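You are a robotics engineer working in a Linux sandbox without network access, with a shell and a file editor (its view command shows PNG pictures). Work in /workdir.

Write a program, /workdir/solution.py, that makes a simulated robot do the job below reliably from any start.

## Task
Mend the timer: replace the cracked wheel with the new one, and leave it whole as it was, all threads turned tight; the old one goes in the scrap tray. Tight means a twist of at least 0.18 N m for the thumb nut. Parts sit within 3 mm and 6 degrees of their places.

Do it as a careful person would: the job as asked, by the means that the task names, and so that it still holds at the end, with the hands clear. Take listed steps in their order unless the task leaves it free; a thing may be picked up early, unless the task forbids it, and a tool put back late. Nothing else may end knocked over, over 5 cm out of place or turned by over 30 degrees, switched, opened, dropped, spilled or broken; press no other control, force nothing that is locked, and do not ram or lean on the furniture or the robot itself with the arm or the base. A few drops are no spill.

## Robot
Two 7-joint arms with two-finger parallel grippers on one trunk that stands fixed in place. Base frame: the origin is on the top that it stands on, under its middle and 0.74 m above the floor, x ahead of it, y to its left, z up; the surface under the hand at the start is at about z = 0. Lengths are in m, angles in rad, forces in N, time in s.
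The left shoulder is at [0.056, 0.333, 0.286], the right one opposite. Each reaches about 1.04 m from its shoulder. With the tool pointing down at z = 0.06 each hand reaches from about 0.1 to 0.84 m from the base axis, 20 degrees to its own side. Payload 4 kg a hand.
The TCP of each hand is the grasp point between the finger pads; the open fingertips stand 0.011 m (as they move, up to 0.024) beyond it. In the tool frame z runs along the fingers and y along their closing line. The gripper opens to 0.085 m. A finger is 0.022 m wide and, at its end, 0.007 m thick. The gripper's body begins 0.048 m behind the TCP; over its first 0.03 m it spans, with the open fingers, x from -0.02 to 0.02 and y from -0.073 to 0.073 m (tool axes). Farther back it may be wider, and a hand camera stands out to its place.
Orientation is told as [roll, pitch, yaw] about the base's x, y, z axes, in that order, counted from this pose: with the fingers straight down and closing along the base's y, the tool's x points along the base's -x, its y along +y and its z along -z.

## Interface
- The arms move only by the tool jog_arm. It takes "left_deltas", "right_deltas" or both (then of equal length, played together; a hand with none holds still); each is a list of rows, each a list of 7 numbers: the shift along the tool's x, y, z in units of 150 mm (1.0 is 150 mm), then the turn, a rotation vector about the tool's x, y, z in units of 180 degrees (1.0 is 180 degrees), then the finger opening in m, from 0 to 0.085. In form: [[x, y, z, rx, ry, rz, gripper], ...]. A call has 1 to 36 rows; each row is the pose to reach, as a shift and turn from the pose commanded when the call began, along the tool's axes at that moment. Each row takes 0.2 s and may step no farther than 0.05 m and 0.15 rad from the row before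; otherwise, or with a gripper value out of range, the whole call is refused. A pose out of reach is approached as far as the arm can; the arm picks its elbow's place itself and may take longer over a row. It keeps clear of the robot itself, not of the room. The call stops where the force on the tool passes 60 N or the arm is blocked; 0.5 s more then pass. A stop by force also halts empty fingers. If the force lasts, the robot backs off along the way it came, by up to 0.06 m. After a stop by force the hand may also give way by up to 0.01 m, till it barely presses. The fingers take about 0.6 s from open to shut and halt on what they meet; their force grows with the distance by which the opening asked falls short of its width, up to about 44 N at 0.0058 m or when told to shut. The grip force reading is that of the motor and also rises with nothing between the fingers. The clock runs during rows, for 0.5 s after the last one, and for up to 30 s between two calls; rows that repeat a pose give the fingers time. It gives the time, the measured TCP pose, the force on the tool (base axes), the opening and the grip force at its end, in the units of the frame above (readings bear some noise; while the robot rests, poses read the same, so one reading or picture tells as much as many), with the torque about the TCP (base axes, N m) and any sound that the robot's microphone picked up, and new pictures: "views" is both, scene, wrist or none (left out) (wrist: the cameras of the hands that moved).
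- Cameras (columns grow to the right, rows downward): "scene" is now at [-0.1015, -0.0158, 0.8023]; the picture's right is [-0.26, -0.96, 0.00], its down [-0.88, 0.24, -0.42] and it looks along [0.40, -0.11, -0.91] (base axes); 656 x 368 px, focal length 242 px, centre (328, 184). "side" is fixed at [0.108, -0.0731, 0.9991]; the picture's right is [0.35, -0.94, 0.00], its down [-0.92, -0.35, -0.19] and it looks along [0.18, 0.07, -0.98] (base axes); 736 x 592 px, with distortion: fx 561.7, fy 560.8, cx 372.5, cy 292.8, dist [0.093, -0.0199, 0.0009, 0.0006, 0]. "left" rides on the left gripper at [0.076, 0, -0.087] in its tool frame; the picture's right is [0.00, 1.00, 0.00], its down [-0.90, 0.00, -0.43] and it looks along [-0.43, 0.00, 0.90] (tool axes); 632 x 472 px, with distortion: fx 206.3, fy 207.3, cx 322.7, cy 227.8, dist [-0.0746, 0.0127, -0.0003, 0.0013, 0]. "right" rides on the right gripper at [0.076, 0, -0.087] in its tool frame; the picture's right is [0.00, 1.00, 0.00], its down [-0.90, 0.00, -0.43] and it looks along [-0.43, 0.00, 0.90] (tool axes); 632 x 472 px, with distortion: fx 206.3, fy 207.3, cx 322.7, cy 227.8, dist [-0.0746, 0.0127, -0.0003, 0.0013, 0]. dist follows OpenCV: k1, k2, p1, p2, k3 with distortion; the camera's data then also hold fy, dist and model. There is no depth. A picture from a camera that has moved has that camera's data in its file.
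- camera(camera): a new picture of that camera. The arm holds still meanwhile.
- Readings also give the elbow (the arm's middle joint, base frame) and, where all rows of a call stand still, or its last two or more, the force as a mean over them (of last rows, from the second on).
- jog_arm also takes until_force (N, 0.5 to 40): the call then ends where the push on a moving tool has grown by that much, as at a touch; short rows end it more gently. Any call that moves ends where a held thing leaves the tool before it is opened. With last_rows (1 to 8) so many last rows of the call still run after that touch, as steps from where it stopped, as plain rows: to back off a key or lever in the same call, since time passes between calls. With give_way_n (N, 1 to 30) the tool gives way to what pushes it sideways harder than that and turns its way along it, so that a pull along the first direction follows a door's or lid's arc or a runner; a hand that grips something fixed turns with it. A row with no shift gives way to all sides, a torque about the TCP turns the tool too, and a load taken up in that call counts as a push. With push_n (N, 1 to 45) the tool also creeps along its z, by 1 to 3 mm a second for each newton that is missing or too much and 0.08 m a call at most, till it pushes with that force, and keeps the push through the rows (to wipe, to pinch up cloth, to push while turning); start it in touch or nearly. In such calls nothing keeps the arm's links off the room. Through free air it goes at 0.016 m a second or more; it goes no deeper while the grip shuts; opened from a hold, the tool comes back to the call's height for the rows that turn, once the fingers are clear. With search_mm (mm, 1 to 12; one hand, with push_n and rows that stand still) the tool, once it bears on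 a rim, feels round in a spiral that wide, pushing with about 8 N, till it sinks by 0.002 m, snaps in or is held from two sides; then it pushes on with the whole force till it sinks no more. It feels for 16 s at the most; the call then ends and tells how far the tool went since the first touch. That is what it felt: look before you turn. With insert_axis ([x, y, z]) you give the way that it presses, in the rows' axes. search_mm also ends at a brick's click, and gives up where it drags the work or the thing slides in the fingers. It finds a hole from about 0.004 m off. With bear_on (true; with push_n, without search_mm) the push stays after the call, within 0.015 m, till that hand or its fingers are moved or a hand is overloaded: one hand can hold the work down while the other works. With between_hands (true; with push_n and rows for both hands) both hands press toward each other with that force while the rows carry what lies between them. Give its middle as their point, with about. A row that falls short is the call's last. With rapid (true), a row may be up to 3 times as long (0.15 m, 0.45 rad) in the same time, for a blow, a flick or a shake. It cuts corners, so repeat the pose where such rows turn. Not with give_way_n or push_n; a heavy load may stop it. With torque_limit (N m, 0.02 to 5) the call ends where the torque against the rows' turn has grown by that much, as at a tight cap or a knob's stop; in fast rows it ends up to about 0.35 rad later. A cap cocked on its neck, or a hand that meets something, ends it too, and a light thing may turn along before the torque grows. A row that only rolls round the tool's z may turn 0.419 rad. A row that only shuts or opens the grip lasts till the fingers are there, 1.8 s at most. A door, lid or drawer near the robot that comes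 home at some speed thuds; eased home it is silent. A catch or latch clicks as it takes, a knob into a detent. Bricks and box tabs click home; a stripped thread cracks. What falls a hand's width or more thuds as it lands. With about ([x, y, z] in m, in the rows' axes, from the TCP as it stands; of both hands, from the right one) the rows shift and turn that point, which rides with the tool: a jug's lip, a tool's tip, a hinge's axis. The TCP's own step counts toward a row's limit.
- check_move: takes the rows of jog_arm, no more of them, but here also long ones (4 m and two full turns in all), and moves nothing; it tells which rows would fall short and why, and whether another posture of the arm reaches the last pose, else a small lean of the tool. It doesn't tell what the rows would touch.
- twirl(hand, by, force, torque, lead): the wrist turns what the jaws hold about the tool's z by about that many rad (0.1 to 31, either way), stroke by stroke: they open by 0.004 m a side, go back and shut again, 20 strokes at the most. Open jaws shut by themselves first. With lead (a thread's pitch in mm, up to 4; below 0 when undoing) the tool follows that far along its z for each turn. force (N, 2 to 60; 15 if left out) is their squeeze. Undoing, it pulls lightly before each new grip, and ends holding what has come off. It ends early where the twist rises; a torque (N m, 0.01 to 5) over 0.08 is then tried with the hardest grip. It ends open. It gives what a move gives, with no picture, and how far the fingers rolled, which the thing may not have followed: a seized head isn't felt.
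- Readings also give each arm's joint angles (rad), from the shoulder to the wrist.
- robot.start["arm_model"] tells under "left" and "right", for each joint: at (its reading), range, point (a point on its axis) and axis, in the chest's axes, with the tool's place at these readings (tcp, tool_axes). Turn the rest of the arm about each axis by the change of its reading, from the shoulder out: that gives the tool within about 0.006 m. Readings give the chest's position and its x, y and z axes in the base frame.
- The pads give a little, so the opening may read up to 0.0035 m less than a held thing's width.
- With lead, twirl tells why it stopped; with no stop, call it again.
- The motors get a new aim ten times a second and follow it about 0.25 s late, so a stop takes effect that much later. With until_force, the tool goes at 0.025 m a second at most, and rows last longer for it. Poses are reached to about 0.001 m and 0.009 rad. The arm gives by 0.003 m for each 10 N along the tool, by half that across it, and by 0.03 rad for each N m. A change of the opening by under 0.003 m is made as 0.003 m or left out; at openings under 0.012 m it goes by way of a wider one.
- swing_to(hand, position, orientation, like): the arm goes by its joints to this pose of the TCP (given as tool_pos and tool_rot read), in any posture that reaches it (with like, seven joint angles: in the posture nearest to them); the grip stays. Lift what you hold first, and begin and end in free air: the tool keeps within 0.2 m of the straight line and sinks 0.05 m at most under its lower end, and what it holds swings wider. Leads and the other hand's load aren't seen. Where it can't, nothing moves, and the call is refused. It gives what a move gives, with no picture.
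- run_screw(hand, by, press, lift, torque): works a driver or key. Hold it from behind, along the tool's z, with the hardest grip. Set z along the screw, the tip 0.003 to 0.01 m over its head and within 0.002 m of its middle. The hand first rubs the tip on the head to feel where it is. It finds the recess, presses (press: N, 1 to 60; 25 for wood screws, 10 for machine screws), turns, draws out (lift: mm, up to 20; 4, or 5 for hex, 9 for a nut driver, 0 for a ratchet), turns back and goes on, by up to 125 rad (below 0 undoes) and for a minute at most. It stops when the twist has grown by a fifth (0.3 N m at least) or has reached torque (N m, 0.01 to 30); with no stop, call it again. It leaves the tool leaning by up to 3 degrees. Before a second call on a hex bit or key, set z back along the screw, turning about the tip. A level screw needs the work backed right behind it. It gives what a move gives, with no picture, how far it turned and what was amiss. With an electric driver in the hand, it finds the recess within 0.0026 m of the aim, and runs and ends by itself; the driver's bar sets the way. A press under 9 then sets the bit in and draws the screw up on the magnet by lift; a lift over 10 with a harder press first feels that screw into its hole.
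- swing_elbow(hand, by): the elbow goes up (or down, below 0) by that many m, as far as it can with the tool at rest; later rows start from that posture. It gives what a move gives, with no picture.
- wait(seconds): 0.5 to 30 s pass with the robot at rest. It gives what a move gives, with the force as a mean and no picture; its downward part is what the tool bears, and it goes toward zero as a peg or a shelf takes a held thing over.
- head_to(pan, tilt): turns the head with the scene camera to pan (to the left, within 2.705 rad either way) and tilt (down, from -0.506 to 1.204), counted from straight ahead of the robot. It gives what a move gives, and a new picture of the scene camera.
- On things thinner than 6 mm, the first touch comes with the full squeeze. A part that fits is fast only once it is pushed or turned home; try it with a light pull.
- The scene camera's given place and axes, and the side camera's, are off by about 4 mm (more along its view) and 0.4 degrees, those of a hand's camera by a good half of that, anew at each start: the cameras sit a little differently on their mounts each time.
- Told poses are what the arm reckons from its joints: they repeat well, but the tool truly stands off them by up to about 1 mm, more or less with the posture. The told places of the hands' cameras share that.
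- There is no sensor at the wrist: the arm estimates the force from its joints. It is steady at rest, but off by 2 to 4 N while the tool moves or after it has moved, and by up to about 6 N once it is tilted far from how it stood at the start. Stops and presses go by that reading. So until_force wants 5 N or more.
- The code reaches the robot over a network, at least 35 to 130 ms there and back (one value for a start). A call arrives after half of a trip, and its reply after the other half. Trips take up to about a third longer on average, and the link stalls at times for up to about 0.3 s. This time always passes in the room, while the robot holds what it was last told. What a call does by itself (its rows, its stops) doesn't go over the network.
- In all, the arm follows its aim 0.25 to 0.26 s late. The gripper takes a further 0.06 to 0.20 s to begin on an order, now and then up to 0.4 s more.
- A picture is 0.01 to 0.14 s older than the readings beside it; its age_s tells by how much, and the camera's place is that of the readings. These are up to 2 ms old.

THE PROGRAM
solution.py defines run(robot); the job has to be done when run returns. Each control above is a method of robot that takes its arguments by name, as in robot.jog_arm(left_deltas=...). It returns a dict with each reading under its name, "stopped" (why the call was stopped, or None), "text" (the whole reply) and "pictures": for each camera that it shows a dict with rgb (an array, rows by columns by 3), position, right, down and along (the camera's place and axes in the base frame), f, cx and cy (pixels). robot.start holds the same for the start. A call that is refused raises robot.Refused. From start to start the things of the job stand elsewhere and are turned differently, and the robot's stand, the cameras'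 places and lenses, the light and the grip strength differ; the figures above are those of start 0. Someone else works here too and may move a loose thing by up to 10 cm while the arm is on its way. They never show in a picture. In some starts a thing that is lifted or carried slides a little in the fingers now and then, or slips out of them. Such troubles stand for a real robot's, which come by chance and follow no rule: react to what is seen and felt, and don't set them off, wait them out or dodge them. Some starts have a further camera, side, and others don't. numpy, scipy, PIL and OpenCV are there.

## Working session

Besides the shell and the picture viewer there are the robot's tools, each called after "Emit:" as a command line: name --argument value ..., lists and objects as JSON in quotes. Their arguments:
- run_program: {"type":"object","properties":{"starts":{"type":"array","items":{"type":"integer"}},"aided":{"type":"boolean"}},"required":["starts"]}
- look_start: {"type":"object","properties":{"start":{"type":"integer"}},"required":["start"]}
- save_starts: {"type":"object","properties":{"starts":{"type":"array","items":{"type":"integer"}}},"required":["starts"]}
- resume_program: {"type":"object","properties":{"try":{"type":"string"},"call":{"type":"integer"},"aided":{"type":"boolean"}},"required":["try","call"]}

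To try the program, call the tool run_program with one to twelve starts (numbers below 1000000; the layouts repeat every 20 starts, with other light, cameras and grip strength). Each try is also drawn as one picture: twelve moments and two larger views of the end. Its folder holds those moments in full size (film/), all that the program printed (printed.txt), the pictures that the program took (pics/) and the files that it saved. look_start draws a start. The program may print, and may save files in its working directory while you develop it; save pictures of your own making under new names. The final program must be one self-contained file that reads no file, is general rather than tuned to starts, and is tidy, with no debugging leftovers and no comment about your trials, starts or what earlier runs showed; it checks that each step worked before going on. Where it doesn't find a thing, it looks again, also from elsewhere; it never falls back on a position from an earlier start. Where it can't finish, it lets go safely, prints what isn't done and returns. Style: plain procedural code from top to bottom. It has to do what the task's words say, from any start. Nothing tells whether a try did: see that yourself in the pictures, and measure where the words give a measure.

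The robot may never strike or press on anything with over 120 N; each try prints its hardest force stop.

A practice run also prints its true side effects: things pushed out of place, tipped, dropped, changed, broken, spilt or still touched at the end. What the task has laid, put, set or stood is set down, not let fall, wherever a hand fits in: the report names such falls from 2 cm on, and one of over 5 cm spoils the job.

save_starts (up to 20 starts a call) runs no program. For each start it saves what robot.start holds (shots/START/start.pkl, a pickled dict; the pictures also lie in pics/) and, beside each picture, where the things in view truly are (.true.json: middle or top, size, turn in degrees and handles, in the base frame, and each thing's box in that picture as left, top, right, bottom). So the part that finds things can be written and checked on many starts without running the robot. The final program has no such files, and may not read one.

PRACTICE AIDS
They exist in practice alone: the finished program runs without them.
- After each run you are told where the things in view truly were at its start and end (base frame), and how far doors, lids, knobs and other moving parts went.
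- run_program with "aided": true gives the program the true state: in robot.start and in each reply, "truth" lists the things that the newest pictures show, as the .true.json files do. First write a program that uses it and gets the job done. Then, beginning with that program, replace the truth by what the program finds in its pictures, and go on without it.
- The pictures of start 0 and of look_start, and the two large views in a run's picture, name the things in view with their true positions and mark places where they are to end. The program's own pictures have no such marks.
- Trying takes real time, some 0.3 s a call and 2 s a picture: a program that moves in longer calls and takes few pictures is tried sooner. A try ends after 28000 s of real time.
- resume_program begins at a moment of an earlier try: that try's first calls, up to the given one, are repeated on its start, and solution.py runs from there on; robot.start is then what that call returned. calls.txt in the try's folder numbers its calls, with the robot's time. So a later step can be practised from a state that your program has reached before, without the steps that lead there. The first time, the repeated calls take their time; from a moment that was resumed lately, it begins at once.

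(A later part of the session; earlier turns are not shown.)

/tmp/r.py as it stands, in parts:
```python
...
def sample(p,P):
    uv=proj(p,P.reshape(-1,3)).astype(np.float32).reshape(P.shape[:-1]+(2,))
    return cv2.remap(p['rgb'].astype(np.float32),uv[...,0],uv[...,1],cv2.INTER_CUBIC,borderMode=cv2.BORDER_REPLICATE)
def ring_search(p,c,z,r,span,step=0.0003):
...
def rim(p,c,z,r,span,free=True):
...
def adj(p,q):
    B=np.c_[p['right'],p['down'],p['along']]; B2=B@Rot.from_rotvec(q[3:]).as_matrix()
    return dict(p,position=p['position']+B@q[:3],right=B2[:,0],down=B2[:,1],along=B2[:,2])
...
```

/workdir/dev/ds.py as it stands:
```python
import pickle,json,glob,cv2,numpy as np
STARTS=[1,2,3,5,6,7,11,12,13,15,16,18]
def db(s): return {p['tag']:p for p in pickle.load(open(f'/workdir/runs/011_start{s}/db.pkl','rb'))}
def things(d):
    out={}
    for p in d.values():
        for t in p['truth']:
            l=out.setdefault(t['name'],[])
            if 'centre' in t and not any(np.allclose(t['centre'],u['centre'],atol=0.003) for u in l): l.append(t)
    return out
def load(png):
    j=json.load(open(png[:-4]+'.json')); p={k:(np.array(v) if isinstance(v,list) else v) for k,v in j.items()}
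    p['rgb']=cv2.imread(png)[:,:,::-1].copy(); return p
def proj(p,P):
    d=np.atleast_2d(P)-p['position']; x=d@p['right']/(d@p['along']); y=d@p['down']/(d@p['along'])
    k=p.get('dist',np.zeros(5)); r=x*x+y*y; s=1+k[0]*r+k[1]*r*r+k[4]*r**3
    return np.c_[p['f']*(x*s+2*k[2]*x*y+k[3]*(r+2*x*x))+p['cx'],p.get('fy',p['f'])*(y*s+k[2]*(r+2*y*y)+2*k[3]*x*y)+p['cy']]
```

```bash
cd /workdir; cat dev/e9.py; grep -v TRUE runs/010_start0/log.txt | dev/lg | cut -c1-230 | tail -75
```

```text
def mz(n=12):
    v=[upd(S['robot'].jog_arm(right_deltas=[[0,0,0,0,0,0,S['rightg']]]))['right_moment'][2] for i in range(n)]
    log('   Mz',np.round(np.mean(v),3),np.round(np.std(v),3),'yaw',S['r']['right_tool_rot'][2])
def run(robot):
    init(robot); h='right'; S['rightg']=0.0; S[h]=(pose(h)[0],Rz(-200)@R0)
    c=np.array([0.24,0.0993,0]); Rm=Rz(-90)@R0
    p=c+[0,-0.08,0]; z=0.0805
    move(h,p+[0,0,z],g=0.036); roll(h,np.radians(160))
    r=act(h,'twirl',hand=h,by=3.0,force=20,torque=0.3,lead=1.0); log(r['text']); S[h]=pose(h); S['rightg']=0.036; tr(('thumb nut',))
    move(h,p+[0,0,z],Rz(-40)@R0,g=0.036); move(h,g=0.0); mz()
    for i in range(8):
        r=roll(h,0.008,hold=1); mz(8); tr(('thumb nut',))
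    roll(h,0.3); mz(); tr(('thumb nut',))
    move(h,g=0.036); move(h,p+[0,0,0.12]); 
    q=np.array([0.24,0.27,0])
    move(h,q+[0,0,0.12],R0,g=0.05); move(h,q+[0,0,0.0272],step=0.02); move(h,g=0.0); move(h,q+[0,0,0.12]); move(h,c+[0,0,0.12],Rz(55)@R0); tr(('winding knob',))
    for off in ((0,0),(0.001,0),(0,0.001),(0.002,0),(0,-0.002),(0,0)):
        log('== knob',off)
        o=np.array([*off,0])
        move(h,c+o+[0,0,0.1],step=0.01)
        move(h,c+o+[0,0,0.08],step=0.002,until_force=5); tr(('winding knob','token timer chassis'))
        if off==(0,0) and S.get('k'): break
        S['k']=1
        move(h,c+o+[0,0,0.1],step=0.004)
    for i in range(8):
        r=move(h,S[h][0]+[0,0,-0.002],step=0.002); tr(('winding knob',))
        if 'heard' in r['text']: break
    move(h,c+[0,0,0.082]); move(h,c+[0,0,0.084]); move(h,c+[0,0,0.082]); move(h,g=0.05); move(h,c+[0,0,0.13]); tr(('winding knob',))
right_moment: [-0.09, 0.03, 0.07]
right_width: 0.0376
right_finger_force: 0.0
right_joint angles: [0.428, 0.82, -1.042, 1.979, 0.922, 0.915, 0.216]
right_elbow: [0.34, -0.212, 0.577]
chest position: [-0.0001, -0.0001, 0.2859]
chest axes: [[1.0, 0.0, 0.0], [0.0, 1.0, 0.0], [0.0, 0.0, 1.0]]
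head pan, tilt: [-0.265, 1.141]
fingers rolled: 0.192
strokes: 2
stopped: the twist at the wrist rose to the torque asked for
move 594.9 pos [0.2402, 0.0197, 0.0803] F [-2.1, 1.3, 0.2] M [-0.08, -0.51, 0.17] w 0.0376 gf 0.2 
move 596.0 pos [0.2397, 0.0192, 0.0812] F [-2.9, -0.2, 0.4] M [-0.2, -0.51, -0.04] w 0.026 gf 43.9 
   Mz 0.037 0.111 yaw -0.698
roll 606.0 pos [0.2398, 0.0191, 0.0812] F [-2.6, 0.0, 0.2] M [-0.08, -0.51, -0.17] w 0.026 gf 44.0 
   Mz 0.059 0.059 yaw -0.689
roll 613.3 pos [0.2399, 0.0191, 0.081] F [-1.9, -0.2, 2.1] M [-0.11, -0.47, 0.12] w 0.026 gf 43.3 
   Mz 0.142 0.115 yaw -0.682
roll 620.3 pos [0.2399, 0.019, 0.0809] F [-2.0, -0.4, 1.3] M [-0.05, -0.48, 0.11] w 0.026 gf 44.5 
   Mz 0.16 0.059 yaw -0.674
roll 627.4 pos [0.24, 0.019, 0.0807] F [-1.7, 1.0, 0.4] M [-0.14, -0.49, -0.14] w 0.026 gf 44.4 
   Mz 0.042 0.081 yaw -0.667
roll 634.4 pos [0.2401, 0.0188, 0.0806] F [-1.9, -0.6, 2.1] M [-0.04, -0.48, 0.09] w 0.026 gf 43.6 
   Mz 0.027 0.139 yaw -0.658
roll 641.4 pos [0.2401, 0.0188, 0.0805] F [-1.8, 0.5, 0.4] M [0.01, -0.54, -0.03] w 0.026 gf 43.7 
   Mz 0.058 0.068 yaw -0.651
roll 648.5 pos [0.2402, 0.0188, 0.0804] F [-1.1, 0.2, 1.6] M [-0.42, -0.33, -0.05] w 0.026 gf 44.0 
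   Mz -0.025 0.086 yaw -0.642
roll 655.5 pos [0.2402, 0.0187, 0.0802] F [-1.6, 0.3, 0.2] M [0.03, -0.54, -0.01] w 0.026 gf 44.1 
   Mz 0.111 0.072 yaw -0.635
roll 662.3 pos [0.2398, 0.0188, 0.0807] F [0.0, 0.6, -0.9] M [-0.11, 0.12, -0.07] w 0.0248 gf 43.6 
   Mz 0.131 0.127 yaw -0.333
move 672.6 pos [0.2398, 0.0189, 0.0806] F [0.2, 1.6, -1.8] M [-0.01, 0.04, 0.01] w 0.036 gf 0.0 
move 673.6 pos [0.2401, 0.0194, 0.1207] F [0.9, 1.8, -2.4] M [-0.26, -0.22, 0.05] w 0.036 gf 0.1 
move 676.1 pos [0.2397, 0.2696, 0.119] F [-0.2, -0.1, -1.7] M [0.26, -0.4, 0.16] w 0.05 gf 0.1 
move 677.6 pos [0.2397, 0.2702, 0.0273] F [0.1, 1.4, -0.8] M [-0.11, -0.11, 0.13] w 0.05 gf 0.1 
move 679.3 pos [0.2405, 0.27, 0.0274] F [0.0, 1.6, -0.7] M [-0.26, -0.14, 0.21] w 0.0344 gf 43.8 
move 680.7 pos [0.2392, 0.27, 0.12] F [-0.1, 1.4, -1.6] M [-0.24, -0.08, 0.15] w 0.0344 gf 43.6 
move 682.7 pos [0.2397, 0.0987, 0.1199] F [0.0, 3.2, -0.4] M [-0.49, -0.14, 0.18] w 0.0344 gf 43.6 
== knob (0, 0)
move 683.7 pos [0.239, 0.0994, 0.0998] F [0.0, 1.1, 1.2] M [-0.1, -0.22, 0.28] w 0.0344 gf 43.7 
move 686.8 pos [0.2399, 0.0992, 0.0837] F [0.0, -0.7, -0.6] M [0.1, -0.04, 0.18] w 0.0344 gf 43.6 stop 11 (right hand): touch []
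move 688.4 pos [0.2398, 0.0997, 0.1003] F [1.3, 0.6, -1.9] M [0.0, -0.07, 0.19] w 0.0344 gf 43.1 
== knob (0.001, 0)
move 689.1 pos [0.2413, 0.0992, 0.1002] F [0.9, 1.4, -1.8] M [-0.2, -0.12, 0.03] w 0.0344 gf 43.4 
move 691.1 pos [0.2407, 0.0992, 0.0913] F [0.2, 1.5, -1.0] M [-0.1, 0.0, 0.34] w 0.0344 gf 43.5 stop 7 (right hand): touch  []
move 692.3 pos [0.2407, 0.0997, 0.1] F [0.5, 1.0, -2.3] M [-0.2, -0.2, -0.02] w 0.0344 gf 43.7 
== knob (0, 0.001)
move 693.0 pos [0.24, 0.101, 0.0997] F [1.0, 0.6, -2.5] M [0.13, -0.13, 0.12] w 0.0344 gf 43.9 
move 694.9 pos [0.2401, 0.1, 0.0919] F [1.8, 2.1, 1.0] M [-0.32, 0.25, 0.16] w 0.0344 gf 43.6 stop 6 (right hand): touch  []
move 696.1 pos [0.2404, 0.1015, 0.1003] F [1.3, 1.3, -2.3] M [-0.22, 0.11, 0.19] w 0.0344 gf 43.1 
== knob (0.002, 0)
move 696.8 pos [0.2421, 0.0997, 0.1001] F [-0.4, 1.5, -1.5] M [-0.36, -0.26, 0.18] w 0.0344 gf 44.3 
move 698.7 pos [0.2418, 0.0996, 0.0923] F [-1.1, 0.4, 0.7] M [-0.28, -0.29, 0.27] w 0.0344 gf 43.2 stop 7 (right hand): touch  []
move 699.7 pos [0.2421, 0.0995, 0.1006] F [0.4, 2.7, -2.6] M [-0.45, -0.12, 0.02] w 0.0344 gf 43.5 
== knob (0, -0.002)
move 700.4 pos [0.2404, 0.0977, 0.1005] F [1.7, 3.7, -1.2] M [-0.55, 0.18, 0.1] w 0.0344 gf 43.5 
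move 703.2 pos [0.2401, 0.0985, 0.0836] F [0.7, 3.2, 1.0] M [-0.2, -0.06, 0.01] w 0.0344 gf 43.4 stop 11 (right hand): touch []
move 704.9 pos [0.2399, 0.0964, 0.1004] F [2.0, 2.2, -2.6] M [-0.21, 0.15, 0.15] w 0.0344 gf 43.8 
== knob (0, 0)
move 705.6 pos [0.2402, 0.098, 0.1004] F [2.0, 2.2, -1.7] M [-0.28, 0.05, 0.26] w 0.0344 gf 43.8 
move 708.4 pos [0.2403, 0.0985, 0.0837] F [0.7, 1.1, 0.3] M [0.0, -0.05, 0.27] w 0.0344 gf 43.1 stop 11 (right hand): touch []
move 709.4 pos [0.2404, 0.0988, 0.0837] F [0.7, 0.3, 4.1] M [-0.01, -0.03, 0.27] w 0.0344 gf 44.0 
move 710.4 pos [0.2404, 0.0989, 0.0836] F [1.0, 0.6, 7.7] M [-0.01, -0.02, 0.27] w 0.0344 gf 43.3 
move 711.4 pos [0.2404, 0.0989, 0.0837] F [0.8, -0.1, 11.7] M [-0.05, -0.02, 0.27] w 0.0344 gf 43.7 
move 712.4 pos [0.2402, 0.0991, 0.0836] F [0.3, -1.6, 15.9] M [-0.07, -0.03, 0.27] w 0.0344 gf 43.8 
move 713.4 pos [0.2402, 0.0991, 0.0836] F [0.1, -2.7, 20.2] M [-0.11, -0.03, 0.27] w 0.0344 gf 44.1 
move 714.4 pos [0.2401, 0.0992, 0.0835] F [0.2, -3.9, 24.3] M [-0.13, 0.0, 0.27] w 0.0344 gf 43.6 
move 715.4 pos [0.2401, 0.0992, 0.0835] F [0.0, -5.4, 28.6] M [-0.14, -0.01, 0.27] w 0.0344 gf 43.8 
move 716.4 pos [0.2401, 0.099, 0.0831] F [0.1, -7.6, 33.4] M [0.05, -0.02, 0.24] w 0.0344 gf 43.4 stop  ['heard: snap']
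move 717.2 pos [0.2402, 0.0987, 0.0826] F [0.6, -0.6, 3.1] M [0.1, -0.24, 0.27] w 0.0344 gf 43.8 
move 718.0 pos [0.2402, 0.0988, 0.0826] F [0.9, 0.8, -2.1] M [0.13, -0.25, 0.27] w 0.0344 gf 43.5 
move 718.7 pos [0.2402, 0.0988, 0.0826] F [0.7, 0.0, -0.2] M [0.14, -0.24, 0.29] w 0.0344 gf 43.6 
move 719.7 pos [0.2403, 0.0988, 0.0826] F [0.7, 0.5, 0.2] M [0.05, -0.23, 0.25] w 0.05 gf 0.0 
move 720.6 pos [0.2399, 0.0987, 0.1301] F [2.1, 1.4, -2.8] M [-0.07, 0.13, 0.08] w 0.05 gf 0.1 
```

```bash
cd /workdir; python - <<'E'
import pickle,numpy as np
for s in range(20):
    st=pickle.load(open(f'shots/{s}/start.pkl','rb')); p=st['pictures']['right']
    from scipy.spatial.transform import Rotation as Rot
    R=Rot.from_euler('xyz',st['right_tool_rot']).as_matrix()@np.diag([-1,1,-1.])
    print(s,p['rgb'].shape,p['f'],p['cx'],p['cy'],p.get('dist'),np.round(R.T@(p['position']-np.array(st['right_tool_pos'])),4),np.round(R.T@p['along'],3),st['pictures']['scene']['f'],st['chest position'],list(st['pictures']))
print(st['arm_model']['right'])
E
cat dev/clear.py | head -40
```

```text
0 (472, 632, 3) 206.3 322.7 227.8 [-0.0746  0.0127 -0.0003  0.0013  0.    ] [ 0.0765 -0.0001 -0.0868] [-0.429 -0.     0.903] 241.6 [-0.0001, -0.0001, 0.2859] ['scene', 'right', 'left', 'side']
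1 (472, 632, 3) 206.3 322.7 227.8 [-0.0746  0.0127 -0.0003  0.0013  0.    ] [ 0.0756  0.0007 -0.0869] [-0.429  0.001  0.903] 266.7 [-0.0001, 0.0, 0.2858] ['scene', 'right', 'left', 'side']
2 (472, 632, 3) 206.3 322.7 227.8 [-0.0746  0.0127 -0.0003  0.0013  0.    ] [ 0.0749  0.0002 -0.0868] [-0.43   0.     0.903] 300.6 [-0.0002, 0.0, 0.2859] ['scene', 'right', 'left', 'side']
3 (472, 632, 3) 206.3 322.7 227.8 [-0.0746  0.0127 -0.0003  0.0013  0.    ] [ 0.0765 -0.0008 -0.0866] [-0.431  0.001  0.903] 225.2 [0.0001, 0.0001, 0.2857] ['scene', 'right', 'left', 'side']
4 (472, 632, 3) 206.3 322.7 227.8 [-0.0746  0.0127 -0.0003  0.0013  0.    ] [ 0.0752  0.0006 -0.0865] [-0.43  -0.002  0.903] 238.4 [0.0, -0.0001, 0.2858] ['scene', 'right', 'left', 'side']
5 (472, 632, 3) 206.3 322.7 227.8 [-0.0746  0.0127 -0.0003  0.0013  0.    ] [ 0.0753 -0.0004 -0.0868] [-0.429 -0.002  0.903] 250.5 [0.0001, -0.0002, 0.2858] ['scene', 'right', 'left', 'side']
6 (472, 632, 3) 206.3 322.7 227.8 [-0.0746  0.0127 -0.0003  0.0013  0.    ] [ 0.0761 -0.0003 -0.0867] [-0.429 -0.001  0.903] 223.0 [0.0002, 0.0001, 0.2857] ['scene', 'right', 'left', 'side']
7 (472, 632, 3) 206.3 322.7 227.8 [-0.0746  0.0127 -0.0003  0.0013  0.    ] [ 0.0761 -0.0003 -0.0868] [-0.429  0.002  0.904] 232.2 [0.0, -0.0, 0.2858] ['scene', 'right', 'left', 'side']
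8 (472, 632, 3) 206.3 322.7 227.8 [-0.0746  0.0127 -0.0003  0.0013  0.    ] [ 0.0767  0.0003 -0.0864] [-0.431  0.001  0.902] 300.7 [0.0001, -0.0002, 0.2859] ['scene', 'right', 'left', 'side']
9 (472, 632, 3) 206.3 322.7 227.8 [-0.0746  0.0127 -0.0003  0.0013  0.    ] [ 0.0751 -0.0003 -0.0863] [-0.429 -0.001  0.903] 273.9 [0.0, -0.0001, 0.2858] ['scene', 'right', 'left', 'side']
10 (472, 632, 3) 206.3 322.7 227.8 [-0.0746  0.0127 -0.0003  0.0013  0.    ] [ 0.0751 -0.0004 -0.0869] [-0.43   0.001  0.903] 266.6 [0.0002, 0.0, 0.2859] ['scene', 'right', 'left', 'side']
11 (472, 632, 3) 206.3 322.7 227.8 [-0.0746  0.0127 -0.0003  0.0013  0.    ] [ 0.0762  0.0002 -0.0866] [-0.43  -0.002  0.903] 287.8 [0.0001, -0.0001, 0.2857] ['scene', 'right', 'left', 'side']
12 (472, 632, 3) 206.3 322.7 227.8 [-0.0746  0.0127 -0.0003  0.0013  0.    ] [ 0.0754 -0.0006 -0.0865] [-0.432  0.001  0.902] 296.6 [-0.0, 0.0002, 0.2858] ['scene', 'right', 'left', 'side']
13 (472, 632, 3) 206.3 322.7 227.8 [-0.0746  0.0127 -0.0003  0.0013  0.    ] [ 0.0753 -0.001  -0.0867] [-0.431  0.     0.903] 230.6 [-0.0001, 0.0001, 0.2858] ['scene', 'right', 'left', 'side']
14 (472, 632, 3) 206.3 322.7 227.8 [-0.0746  0.0127 -0.0003  0.0013  0.    ] [ 0.0767  0.     -0.0864] [-0.43  -0.     0.903] 292.0 [-0.0001, -0.0001, 0.2858] ['scene', 'right', 'left', 'side']
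15 (472, 632, 3) 206.3 322.7 227.8 [-0.0746  0.0127 -0.0003  0.0013  0.    ] [ 0.0761  0.0003 -0.0865] [-0.43  -0.     0.903] 275.4 [-0.0001, 0.0001, 0.2858] ['scene', 'right', 'left', 'side']
16 (472, 632, 3) 206.3 322.7 227.8 [-0.0746  0.0127 -0.0003  0.0013  0.    ] [ 0.0763 -0.0006 -0.0867] [-0.431 -0.002  0.903] 260.8 [0.0, 0.0001, 0.2857] ['scene', 'right', 'left', 'side']
17 (472, 632, 3) 206.3 322.7 227.8 [-0.0746  0.0127 -0.0003  0.0013  0.    ] [ 0.0755 -0.0005 -0.0863] [-0.432  0.001  0.902] 240.7 [-0.0001, 0.0, 0.2859] ['scene', 'right', 'left', 'side']
18 (472, 632, 3) 206.3 322.7 227.8 [-0.0746  0.0127 -0.0003  0.0013  0.    ] [ 0.0749 -0.0002 -0.0868] [-0.43  -0.001  0.903] 297.0 [-0.0001, 0.0002, 0.2856] ['scene', 'right', 'left', 'side']
19 (472, 632, 3) 206.3 322.7 227.8 [-0.0746  0.0127 -0.0003  0.0013  0.    ] [ 0.075   0.0006 -0.0867] [-0.43   0.001  0.903] 233.8 [-0.0, 0.0, 0.2856] ['scene', 'right', 'left', 'side']
{'at': [-0.01745, 0.36024, -0.71279, 1.42855, 0.23492, 1.43798, 2.44695], 'range': [[-3.05433, 3.05433], [-2.19911, 2.19911], [-3.05433, 3.05433], [0.03491, 2.53073], [-3.05433, 3.05433], [-2.04204, 2.04204], [-3.05433, 3.05433]], 'point': [[0.06, -0.33, -0.1283], [0.0599, -0.3354, 0.0], [0.1339, -0.343, 0.1969], [0.2043, -0.3395, 0.3953], [0.3593, -0.2024, 0.3694], [0.4399, -0.1351, 0.3555], [0.4399, -0.1349, 0.188]], 'axis': [[0.0, 0.0, 1.0], [0.0175, 0.9998, 0.0], [-0.3524, 0.0062, -0.9358], [-0.5987, 0.7671, 0.2305], [-0.762, -0.6341, 0.1313], [-0.6397, 0.7686, -0.0003], [-0.0011, -0.0005, 1.0]], 'slides': [False, False, False, False, False, False, False], 'tcp': [0.4401, -0.1348, 0.046], 'tool_axes': [[-1.0, 0.0006, -0.0011], [0.0006, 1.0, 0.0005], [0.0011, 0.0005, -1.0]]}
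import numpy as np, itertools
from scipy.spatial import cKDTree
from kin import *
def seg(a,b,hx,r):
    a=np.array(a);b=np.array(b);out=[]
    for s in np.linspace(0,1,int(np.linalg.norm(b-a)/0.004)+2):
        for x in np.linspace(-hx,hx,int(hx/0.002)+1):
            for t in np.arange(0,6.28,0.785):
                p=a+(b-a)*s; out.append([x,p[0]+r*np.cos(t),p[1]+r*np.sin(t)])
    return out
def box(lo,hi,d=0.005):
    return [list(p) for p in itertools.product(*[np.linspace(l,h,int((h-l)/d)+2) for l,h in zip(lo,hi)])]
def cyl(r,z0,z1,c=(0,0)):
    return [[c[0]+rr*np.cos(t),c[1]+rr*np.sin(t),z] for z in np.arange(z0,z1+1e-9,0.004) for t in np.arange(0,6.28,0.004/r) for rr in ((r,) if z0+.003<z<z1-.003 else (r,r*.7,r*.3))]
def grip(w):
    y=w/2-0.0055; z=np.sqrt(0.0575**2-y*y); th=np.arctan2(.037,.044)-np.arctan2(y,z)
    sp=np.array([0.0132,-0.0775]); pv=sp+[y,z]; fo=pv+[0.018,-0.0065]
    dr=np.array([0.0306,-0.0835]); dc=dr+[0.0315*np.cos(th)+.00376*np.sin(th),0.0315*np.sin(th)-.00376*np.cos(th)]
    tip=pv[1]+0.0445
    P=seg(sp,pv,0.0195,0.006)+seg(pv,fo,0.0135,0.006)+seg(fo,dc,0.0135,0.006)+seg(dr,dc,0.012,0.007)+box([-.011,w/2,tip-.0375],[.011,w/2+.0075,tip],0.003)+seg(pv,[w/2+.008,tip-.025],0.008,0.005)
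    P=np.array(P); P=np.vstack([P,P*[1,-1,1]])
    return np.vstack([P,cyl(0.0375,-0.15,-0.09),box([-.03,-.0375,-.09],[.03,.0375,-.068]),cyl(0.046,-0.34,-0.14),box([0.03,-.046,-.175],[.075,.046,-.14]),box([0.06,-.022,-.115],[.1,.022,-.08]),box([0.03,-.012,-.14],[.08,.012,-.11])])
G0=grip(0.0); G1=np.vstack([grip(0.048),grip(0.035)])
tim=np.array(cyl(0.013,0.054,0.068,(0,0.08))+cyl(0.018,0.055,0.077)+box([0.03,0.04,0.026],[0.06,0.09,0.036])+box([-.065,-.1,.025],[.065,.1,.026])+[[0.113+z*0.5,y,z] for z in np.arange(0,.27,.005) for y in np.arange(-.1,.35,.005)])
Tt=cKDTree(tim)
if __name__=='__main__':
    res=[]
    for ry in (30,55,70):
        Tr=cKDTree(G1@(Rz(ry)@R0).T+[0,0,0.082])
        for az,t,spin,py in itertools.product((40,50,60,70),(40,45,50,55),(-100,-85,-70,-55,-40,150,180),(0.042,0.048)):
            R=Rz(az)@Ry(t)@Rz(spin)@R0
            W=G0@R.T; near=G0[:,2]>0.018; low=W[near][np.argmin(W[near][:,2])]
            W=W-R@[0,0,0.024]+[0,py,0]; W[:,2]+=0.054-W[near][:,2].min()
            d1=Tr.query(W,distance_upper_bound=.05)[0].min(); d2=Tt.query(W,distance_upper_bound=.05)[0].min()
            res.append((min(d1,d2),d1,d2,ry,az,t,spin,py,W[:,2].min()))
            if (ry,az,t,spin,py)==(55,60,40,-70,0.042): print('old',res[-1])
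    res.sort(reverse=True)
    for r in res[:12]: print(np.round(r,4).tolist())
    print()
    for r in [r for r in res if r[6]<0][:20]: print(np.round(r,4).tolist())
```

```bash
cd /workdir; cat dev/e8.py; grep -v TRUE runs/009_start0/log.txt | dev/lg | cut -c1-200 | tail -48; sed -n 1,40p dev/e7.py
```

```text
def mz(n=8):
    v=[upd(S['robot'].wait(seconds=0.5))['right_moment'][2] for i in range(n)]
    log('   Mz',np.round(np.mean(v),3),np.round(np.std(v),3),'yaw',S['r']['right_tool_rot'][2])
def run(robot):
    init(robot); h='right'; S['rightg']=0.0; S[h]=(pose(h)[0],Rz(np.degrees(0.076))@R0)
    c=np.array([0.24,0.0993,0]); Rm=Rz(-90)@R0
    p=c+[0,-0.08,0]; z=0.0848
    A=np.radians(240)
    for i in range(12):
        move(h,p+[0,0,z],g=0.036)
        yaw=np.arctan2(S[h][1][0,1]*-1,S[h][1][1,1]); 
        if yaw>np.radians(60): yaw-=2*np.pi
        roll(h,np.radians(40)-yaw,g=0.036); move(h,p+[0,0,z],Rz(40)@R0)
        move(h,g=0.0)
        r=roll(h,-A,dz=-0.001*240/360,torque_limit=0.4,step=0.3); z-=0.001*240/360; tr(('thumb nut','token timer chassis'))
        if r['stopped']: break
    mz()
    for i in range(10):
        r=roll(h,-0.04,hold=2); mz(); tr(('thumb nut','token timer chassis'))
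move 531.1 pos [0.2399, 0.0194, 0.0833] F [2.5, -2.0, 0.0] M [-0.14, -0.11, 0.18] w 0.0256 gf 43.9 
roll 534.7 pos [0.2398, 0.0191, 0.0823] F [-1.2, -1.7, -0.2] M [-0.19, -0.16, 0.08] w 0.0256 gf 43.6 
move 535.9 pos [0.24, 0.0197, 0.0824] F [1.9, -0.5, -0.1] M [-0.03, -0.06, 0.08] w 0.0364 gf 0.0 
roll 539.8 pos [0.2396, 0.0202, 0.0819] F [0.9, -0.2, 0.3] M [0.06, 0.0, 0.15] w 0.0364 gf 0.1 
move 540.5 pos [0.2396, 0.0195, 0.0822] F [0.9, 0.7, 0.0] M [0.0, 0.09, 0.09] w 0.0364 gf 0.0 
move 541.6 pos [0.2399, 0.0191, 0.0824] F [2.2, -1.4, 0.5] M [-0.07, 0.04, 0.11] w 0.026 gf 44.2 
roll 545.3 pos [0.2398, 0.0188, 0.0815] F [-2.0, -2.2, -1.1] M [-0.2, -0.2, 0.11] w 0.026 gf 44.0 
move 546.7 pos [0.2399, 0.0188, 0.0815] F [1.0, 1.8, -1.8] M [-0.11, 0.01, 0.06] w 0.0356 gf 0.0 
roll 550.4 pos [0.2399, 0.0199, 0.0813] F [1.3, 0.5, -1.3] M [-0.12, -0.09, 0.25] w 0.0356 gf 0.1 
move 551.1 pos [0.2394, 0.0198, 0.0811] F [1.4, 0.7, -1.2] M [-0.12, -0.04, 0.24] w 0.0356 gf 0.1 
move 552.3 pos [0.2399, 0.0189, 0.0813] F [1.8, -0.9, -1.6] M [-0.16, -0.07, 0.05] w 0.0248 gf 44.1 
roll 556.4 pos [0.2399, 0.019, 0.0803] F [0.2, -3.0, 1.6] M [0.16, 0.23, 0.21] w 0.0248 gf 43.8 
move 557.4 pos [0.24, 0.0197, 0.0811] F [0.0, -0.4, 1.2] M [0.13, -0.15, 0.22] w 0.0364 gf 0.0 
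roll 561.2 pos [0.2403, 0.0195, 0.0808] F [0.8, -0.4, 0.4] M [-0.04, -0.01, 0.15] w 0.0364 gf 0.1 
move 562.0 pos [0.2399, 0.0195, 0.0807] F [0.9, -0.3, 0.4] M [0.04, -0.01, 0.13] w 0.0364 gf 0.0 
move 563.1 pos [0.2401, 0.0192, 0.0809] F [1.7, -1.3, 0.3] M [0.11, 0.0, 0.24] w 0.0256 gf 43.9 
roll 566.8 pos [0.2397, 0.0189, 0.08] F [-2.2, -4.7, 0.0] M [0.22, -0.16, 0.19] w 0.0256 gf 43.9 
move 568.4 pos [0.2397, 0.019, 0.08] F [-1.1, -0.9, -1.1] M [0.23, -0.44, 0.22] w 0.0364 gf 0.0 
roll 572.1 pos [0.2403, 0.0201, 0.0801] F [0.1, 0.9, -1.1] M [-0.09, 0.09, 0.18] w 0.0364 gf 0.1 
move 572.9 pos [0.2399, 0.0199, 0.0801] F [0.1, 1.5, -0.9] M [-0.12, -0.3, 0.11] w 0.0364 gf 0.0 
move 574.0 pos [0.2402, 0.0192, 0.0804] F [2.3, -0.8, -0.2] M [-0.05, 0.0, 0.16] w 0.026 gf 43.5 
roll 577.7 pos [0.2396, 0.0191, 0.0796] F [-2.0, -3.3, 2.8] M [-0.2, 0.13, 0.14] w 0.026 gf 43.4 
move 579.5 pos [0.2397, 0.0193, 0.0796] F [0.2, 2.0, 0.2] M [-0.31, -0.07, 0.15] w 0.0356 gf 0.0 
roll 583.4 pos [0.2397, 0.0201, 0.0796] F [0.8, 1.4, -0.1] M [-0.26, -0.17, 0.15] w 0.0356 gf 0.0 
move 584.1 pos [0.2396, 0.0198, 0.0796] F [1.0, 1.4, 0.0] M [-0.3, -0.07, 0.14] w 0.0356 gf 0.0 
move 585.1 pos [0.2403, 0.0194, 0.0792] F [1.4, -0.3, 1.9] M [-0.37, -0.16, 0.13] w 0.0248 gf 43.5 
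roll 586.2 pos [0.2398, 0.0191, 0.0783] F [0.7, -0.8, -0.7] M [-0.17, -0.07, -0.18] w 0.0248 gf 43.8 stop 3 (right hand): the torque grew by the amount asked; the commanded pose is  []
   Mz 0.071 0.107 yaw 0.244
roll 596.5 pos [0.24, 0.019, 0.0781] F [0.8, 1.5, -0.8] M [-0.18, -0.21, 0.45] w 0.0248 gf 43.5 
   Mz 0.338 0.079 yaw 0.209
roll 606.9 pos [0.2398, 0.0191, 0.0781] F [0.4, 1.9, -4.8] M [0.21, -0.2, 0.56] w 0.0248 gf 44.4 
   Mz 0.471 0.089 yaw 0.171
roll 616.6 pos [0.2386, 0.0192, 0.0778] F [-0.7, 3.2, -5.9] M [0.15, 0.3, 0.86] w 0.0252 gf 43.6 
   Mz 0.512 0.089 yaw 0.138
roll 626.1 pos [0.2396, 0.019, 0.0776] F [-0.6, 2.6, -2.4] M [-0.3, 0.18, 0.72] w 0.0252 gf 43.2 
   Mz 0.499 0.125 yaw 0.094
roll 635.6 pos [0.2392, 0.019, 0.0775] F [-3.5, 3.1, -6.2] M [-0.21, -0.16, 0.67] w 0.0256 gf 43.8 
   Mz 0.4 0.169 yaw 0.051
roll 645.2 pos [0.2393, 0.019, 0.0775] F [0.3, 0.3, -2.3] M [-0.03, 0.0, 0.62] w 0.0256 gf 44.2 
   Mz 0.392 0.097 yaw 0.012
roll 654.7 pos [0.2396, 0.0188, 0.0776] F [0.5, 1.1, -4.0] M [0.15, 0.06, 0.57] w 0.0256 gf 43.6 
   Mz 0.256 0.148 yaw -0.033
roll 664.3 pos [0.2387, 0.0191, 0.0777] F [-3.2, 2.3, -4.5] M [0.12, -0.04, 0.77] w 0.026 gf 43.3 
   Mz 0.339 0.11 yaw -0.073
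roll 673.9 pos [0.239, 0.019, 0.0779] F [-2.1, 0.5, -4.4] M [0.26, -0.29, 0.57] w 0.026 gf 44.0 
   Mz 0.471 0.127 yaw -0.11
roll 683.4 pos [0.2397, 0.0187, 0.0779] F [-1.1, 2.4, -5.9] M [-0.11, -0.15, 0.42] w 0.026 gf 43.7 
   Mz 0.186 0.091 yaw -0.157
ALL=('thumb nut','winding knob','timer bridge','cracked wheel','new wheel','token timer chassis','timer gear','ratchet gear')
def run(robot):
    init(robot); h='right'; S['rightg']=0.0; S[h]=(pose(h)[0],R0)
    c=np.array([0.24,0.0993,0]); Rm=Rz(-90)@R0
    p=c+[0,-0.08,0]; z=0.0859
    move(h,p+[0,0,z-0.001]); z-=0.001
    a=np.radians(200)
    roll(h,-a,dz=-0.001*200/360,torque_limit=0.15); z-=0.00055; tr(('thumb nut','token timer chassis'))
    z0=pose(h)[0][2]
    move(h,p+[0,0,z+0.003]); move(h,p+[0,0,z]); z+=0.0005
    A=np.radians(240)
    for i in range(12):
        move(h,p+[0,0,z],g=0.036)
        yaw=np.arctan2(S[h][1][0,1]*-1,S[h][1][1,1]); 
        if yaw>np.radians(60): yaw-=2*np.pi
        roll(h,np.radians(40)-yaw,g=0.036); move(h,p+[0,0,z],Rz(40)@R0)
        move(h,g=0.0)
        r=roll(h,-A,dz=-0.001*240/360,torque_limit=0.15,step=0.3); z-=0.001*240/360; tr(('thumb nut','token timer chassis'))
        if r['stopped']: log(r['text']); break
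    for i in range(25):
        r=roll(h,-0.02,hold=2); log('yaw',r['right_tool_rot'][2]); 
        if i%3==0: tr(('thumb nut','token timer chassis'))
```

```bash
cd /workdir; cat > /tmp/z.py <<'E'
import sys; sys.path.insert(0,'/workdir/dev'); sys.path.insert(0,'/tmp')
from r import *
def calib(s):
    d=db(s); th=things(d); c=np.array(th['winding knob'][0]['centre'])[:2]; x=np.zeros(9)
    for span in (0.008,0.003):
        obs=[]
        for tag in 'A D E F B C'.split():
            p=adj(d[tag],x[3:]*1e-3)
            for sg in (-1,1):
                n=c+x[:2]*1e-3+[0,sg*.08]; uv=proj(p,np.r_[n,.068])[0]
                if uv[1]>250 or uv[1]<30 or uv[0]<40 or uv[0]>590: continue
                n0=ring_search(p,n,.068,.0124,span); n1,r,e=rim(p,n0,.068,.0124,.0012)
                obs.append((tag,sg,d[tag],proj(p,np.r_[n1,.068])[0],r))
        def res(x):
            out=[]
            for o in obs:
                n=c+x[:2]*1e-3+o[1]*.08*np.array([-np.sin(x[2]*1e-3),np.cos(x[2]*1e-3)])
                out+=list((proj(adj(o[2],x[3:]*1e-3),np.r_[n,.068])[0]-o[3])/0.3)
            return np.r_[out,x[3:6]/4,x[6:]/4]
        f=least_squares(res,x); x=f.x
    print(s,x,np.std(f.fun[:-6])*.3,np.mean([o[4] for o in obs])*1e3)
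    return {k:adj(p,x[3:]*1e-3) if k!='scene' else p for k,p in d.items()},c+x[:2]*1e-3,x
def ortho(p,x0,x1,y0,y1,z,st):
    X,Y=np.meshgrid(np.arange(x0,x1,st),np.arange(y0,y1,st),indexing='ij'); return sample(p,np.dstack([X,Y,0*X+z]))
if __name__=='__main__':
    out={}
    for s in STARTS:
        d,c,x=calib(s); out[s]=(c,x)
        sc=[]
        zs=np.arange(0.022,0.031,0.0002)
        for z in zs:
            a,b=[cv2.cvtColor(ortho(d[t],c[0]-.062,c[0]-.04,c[1]-.08,c[1]+.08,z,.0004),cv2.COLOR_RGB2GRAY) for t in 'AC']
            a-=cv2.GaussianBlur(a,(0,0),5); b-=cv2.GaussianBlur(b,(0,0),5); sc.append(np.corrcoef(a.ravel(),b.ravel())[0,1])
        print('   z',zs[np.argmax(sc)],max(sc))
        if s==5:
            cv2.imwrite('/workdir/v/a.png',np.vstack([np.hstack([ortho(d[t],c[0]-.08,c[0]+.08,c[1]-.12,c[1]+.12,.026,.0004)[::-1,::-1] for t in r]) for r in (('A','C','B'),('D','mid','high'))]).clip(0,255).astype('uint8')[:,:,::-1])
    pickle.dump(out,open('/workdir/dev/cal.pkl','wb'))
E
python /tmp/z.py
```

```text
1 [ 0.47  1.31  1.46  1.58 -2.09  0.07 -3.67 -7.95  1.31] 0.24515840490052843 12.557154557029817
   z 0.02659999999999997 0.5906039354250026
2 [ 0.92 -0.2  -0.95  1.44 -1.09 -2.3  -1.21  1.82 -0.78] 0.23377840390891322 12.515791287298091
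   z 0.027199999999999967 0.6986554065196197
3 [-0.47 -0.71 -1.3   1.43 -0.8  -3.69 -0.79 -0.44  1.09] 0.1557255039204328 12.544622965741382
   z 0.026199999999999973 0.5603345982391963
5 [-0.05 -0.61 -0.8   1.83  1.7  -2.34 -2.56 -2.96 -1.31] 0.2017005087597914 12.61789581152238
   z 0.025999999999999975 0.56659713766293
6 [-0.62  0.09 -0.46 -0.28  0.35 -7.9   0.45  5.87 -1.77] 0.18368459315933622 12.61748934033336
   z 0.025399999999999978 0.12559627305688656
7 [-0.52 -0.49 -2.84 -1.76 -3.26 -5.46  1.01  3.6  -0.71] 0.13799460943887154 12.49362056683455
   z 0.02679999999999997 0.4145483874763821
11 [-0.53 -0.46 -1.78  0.7   3.8  -2.5   2.8   1.97  2.73] 0.2627548243645124 12.559874433968568
   z 0.025599999999999977 0.7368950620627984
12 [ 0.94 -1.05 -2.39  2.12  1.23 -0.8   1.73  2.72  0.62] 0.17039231538197552 12.51133031365309
   z 0.025799999999999976 0.47045480000098866
13 [ 0.47 -0.97  1.9  -0.38  0.13 -3.11 -3.12  3.86 -3.92] 0.1406007932154746 12.559659321429699
   z 0.025599999999999977 0.674644232004215
15 [-0.48  0.64 -1.27  0.25  1.03  0.62  0.05  0.56  1.7 ] 0.2243089962167697 12.604930393399211
   z 0.025399999999999978 0.6116402481040029
16 [-0.41 -0.95  0.71  0.04 -1.07  0.61 -1.99  6.23 -0.17] 0.213317990446793 12.504771748152125
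   z 0.025999999999999975 0.6665549228117802
18 [ 0.82 -0.08 -0.3  -0.44  2.14  0.64 -0.88  2.24 -1.82] 0.19001867922464016 12.581806433606658
   z 0.025399999999999978 0.317796481791634
```

View /workdir/v/a.png

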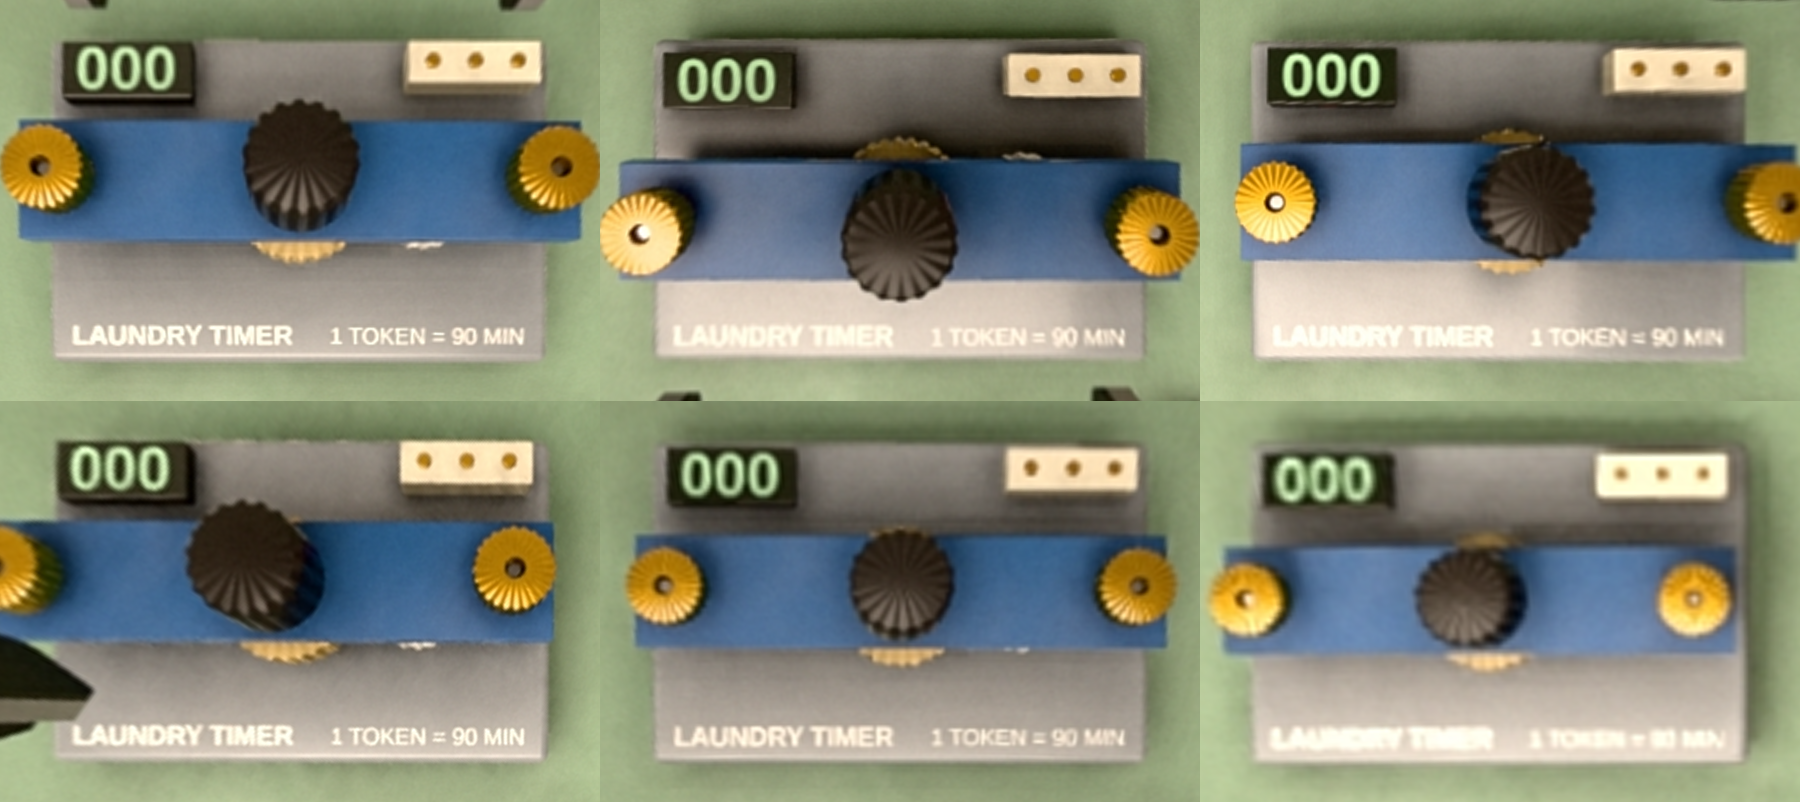

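```bash
cd /workdir; cat > /tmp/z2.py <<'E'
import sys; sys.path.insert(0,'/workdir/dev'); sys.path.insert(0,'/tmp')
from z import *
cal=pickle.load(open('/workdir/dev/cal.pkl','rb'))
for s in STARTS:
    c,x=cal[s]; d={k:adj(p,x[3:]*1e-3) for k,p in db(s).items()}; o=[]
    for y0,y1 in((0.05,0.085),(-0.09,-0.05)):
        zs=np.arange(0.028,0.045,0.0002); sc=[]
        for z in zs:
            a,b=[cv2.cvtColor(ortho(d[t],c[0]+.040,c[0]+.055,c[1]+y0,c[1]+y1,z,.0004),cv2.COLOR_RGB2GRAY) for t in 'AC']
            sc.append(np.corrcoef(a.ravel(),b.ravel())[0,1])
        o+=[zs[np.argmax(sc)]*1e3,max(sc)]
    # round parts
    k=[];w=[]; th=things(d); wt=np.array(th['new wheel'][0]['centre'][:2])
    for t in 'A D B C mid'.split():
        n0=ring_search(d[t],c,.077,.0175,.004); n,r,e=rim(d[t],n0,.077,.0175,.0012); k.append(np.r_[n-c,r]*1e3)
    for t in 'W0 W1'.split():
        n0=ring_search(d[t],wt,.014,.0255,.004); n,r,e=rim(d[t],n0,.014,.0255,.0012); h,r2,e2=rim(d[t],n,.014,.004,.0012); w.append(np.r_[n-wt,r,h-n,r2]*1e3)
    print(s,np.array(o),'knob',*k); print('     wheel',*w)
    if s==5:
        cv2.imwrite('/workdir/v/a.png',np.vstack([np.hstack([ortho(d[t],-.06,.14,-.1,.1,z,.0005)[::-1,::-1] for z in (0,0.08,0.1,0.12)]) for t in ('W0','W1')]).clip(0,255).astype('uint8')[:,:,::-1])
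E
python /tmp/z2.py
```

```text
1 [35.4   0.97 37.2   0.92] knob [-1.3  -0.16 16.99] [-0.49 -0.84 16.89] [-0.32  1.22 17.17] [ 1.15 -0.49 17.02] [-1.01 -0.73 17.12]
     wheel [-0.92  1.52 25.56 -0.31  0.29  4.24] [-0.55  1.82 25.52 -0.2   0.45  4.48]
2 [35.8   0.98 36.6   0.95] knob [-1.7  -0.05 17.27] [-0.85 -1.77 16.88] [ 0.17  1.78 17.01] [ 0.82  0.06 17.01] [-1.03 -0.09 17.1 ]
     wheel [-0.02 -0.72 25.58 -0.2   0.28  4.25] [ 0.7  -0.06 25.6  -0.31  0.43  4.33]
3 [35.2   0.99 36.4   0.95] knob [-2.44 -0.26 17.83] [-0.66 -1.07 16.78] [-0.26  1.3  16.97] [ 1.   -0.02 17.03] [-1.12  0.2  17.14]
     wheel [-0.9  -1.15 25.65 -0.11  0.18  4.25] [-0.89 -1.13 25.67 -0.16  0.42  4.34]
5 [35.2   0.93 36.8   0.96] knob [-1.48  0.17 17.34] [-0.5  -1.35 16.84] [-0.02  1.3  17.17] [ 0.77 -0.12 17.01] [-1.02 -0.26 17.1 ]
     wheel [-0.19 -0.94 25.6  -0.19  0.08  4.53] [-0.17 -0.95 25.52 -0.13  0.49  4.55]
6 [35.    0.98 36.    0.95] knob [-2.8  -0.09 17.87] [-1.04 -1.37 16.74] [-0.28  2.88 18.17] [ 1.02  0.04 17.18] [-1.32 -0.28 17.08]
     wheel [-0.78  0.25 25.83 -0.15  0.32  4.14] [-0.81  0.27 25.69 -0.26  0.47  4.32]
7 [35.2   0.99 36.2   0.94] knob [-1.62 -0.34 17.21] [-0.68 -1.34 16.85] [-0.18  1.09 16.88] [ 0.76  0.22 17.08] [-0.84  0.1  17.05]
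     wheel [-0.2  -0.32 25.52 -0.08  0.13  4.65] [-0.43 -0.43 25.52 -0.18  0.6   4.53]
11 [34.4   0.9  35.8   0.95] knob [-1.06  0.11 16.93] [-0.68 -0.88 16.82] [-0.2   0.83 17.01] [ 0.73  0.15 16.94] [-0.69  0.04 17.12]
     wheel [-1.52 -1.14 25.44 -0.05  0.2   4.63] [-1.21 -1.09 25.53 -0.44  0.43  4.68]
12 [35.    0.98 36.6   0.95] knob [-1.23 -0.04 17.03] [-0.59 -0.85 16.81] [-0.15  0.67 17.03] [ 0.77  0.04 17.02] [-0.5  -0.14 17.15]
     wheel [ 0.92 -1.64 25.59 -0.2   0.4   4.53] [ 0.86 -1.61 25.61 -0.24  0.47  4.6 ]
13 [34.6   0.98 36.2   0.98] knob [-1.76  0.1  17.21] [-1.16 -1.42 16.84] [-0.4   1.35 17.  ] [ 0.87  0.14 16.94] [-1.88  0.17 17.02]
     wheel [ 0.11 -0.88 25.68 -0.14  0.06  4.35] [ 0.43 -0.9  25.7  -0.33  0.44  4.35]
15 [34.2   0.98 35.8   0.97] knob [-2.33  0.39 17.59] [-1.06 -1.69 16.77] [-0.12  1.82 17.77] [ 0.9   0.09 16.95] [-1.16 -0.41 17.05]
     wheel [-1.    0.53 25.62 -0.25  0.21  4.37] [-0.35  0.24 25.7  -0.39  0.32  4.46]
16 [33.8   0.93 36.2   0.96] knob [-1.16  0.04 16.91] [-1.04 -1.33 16.74] [-0.21  0.81 16.99] [ 0.77  0.   17.  ] [-1.   -0.37 17.01]
     wheel [-1.01 -1.01 25.47 -0.23  0.34  4.54] [-1.02 -1.47 25.54 -0.15  0.52  4.55]
18 [34.8   0.99 36.2   0.95] knob [-1.58  0.21 17.2 ] [-0.81 -1.2  16.81] [-0.23  0.68 17.02] [ 1.01  0.07 17.03] [-0.84 -0.49 17.07]
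     wheel [ 0.2  -1.13 25.62 -0.06  0.34  4.56] [ 0.86 -0.74 25.68 -0.17  0.57  4.43]
```

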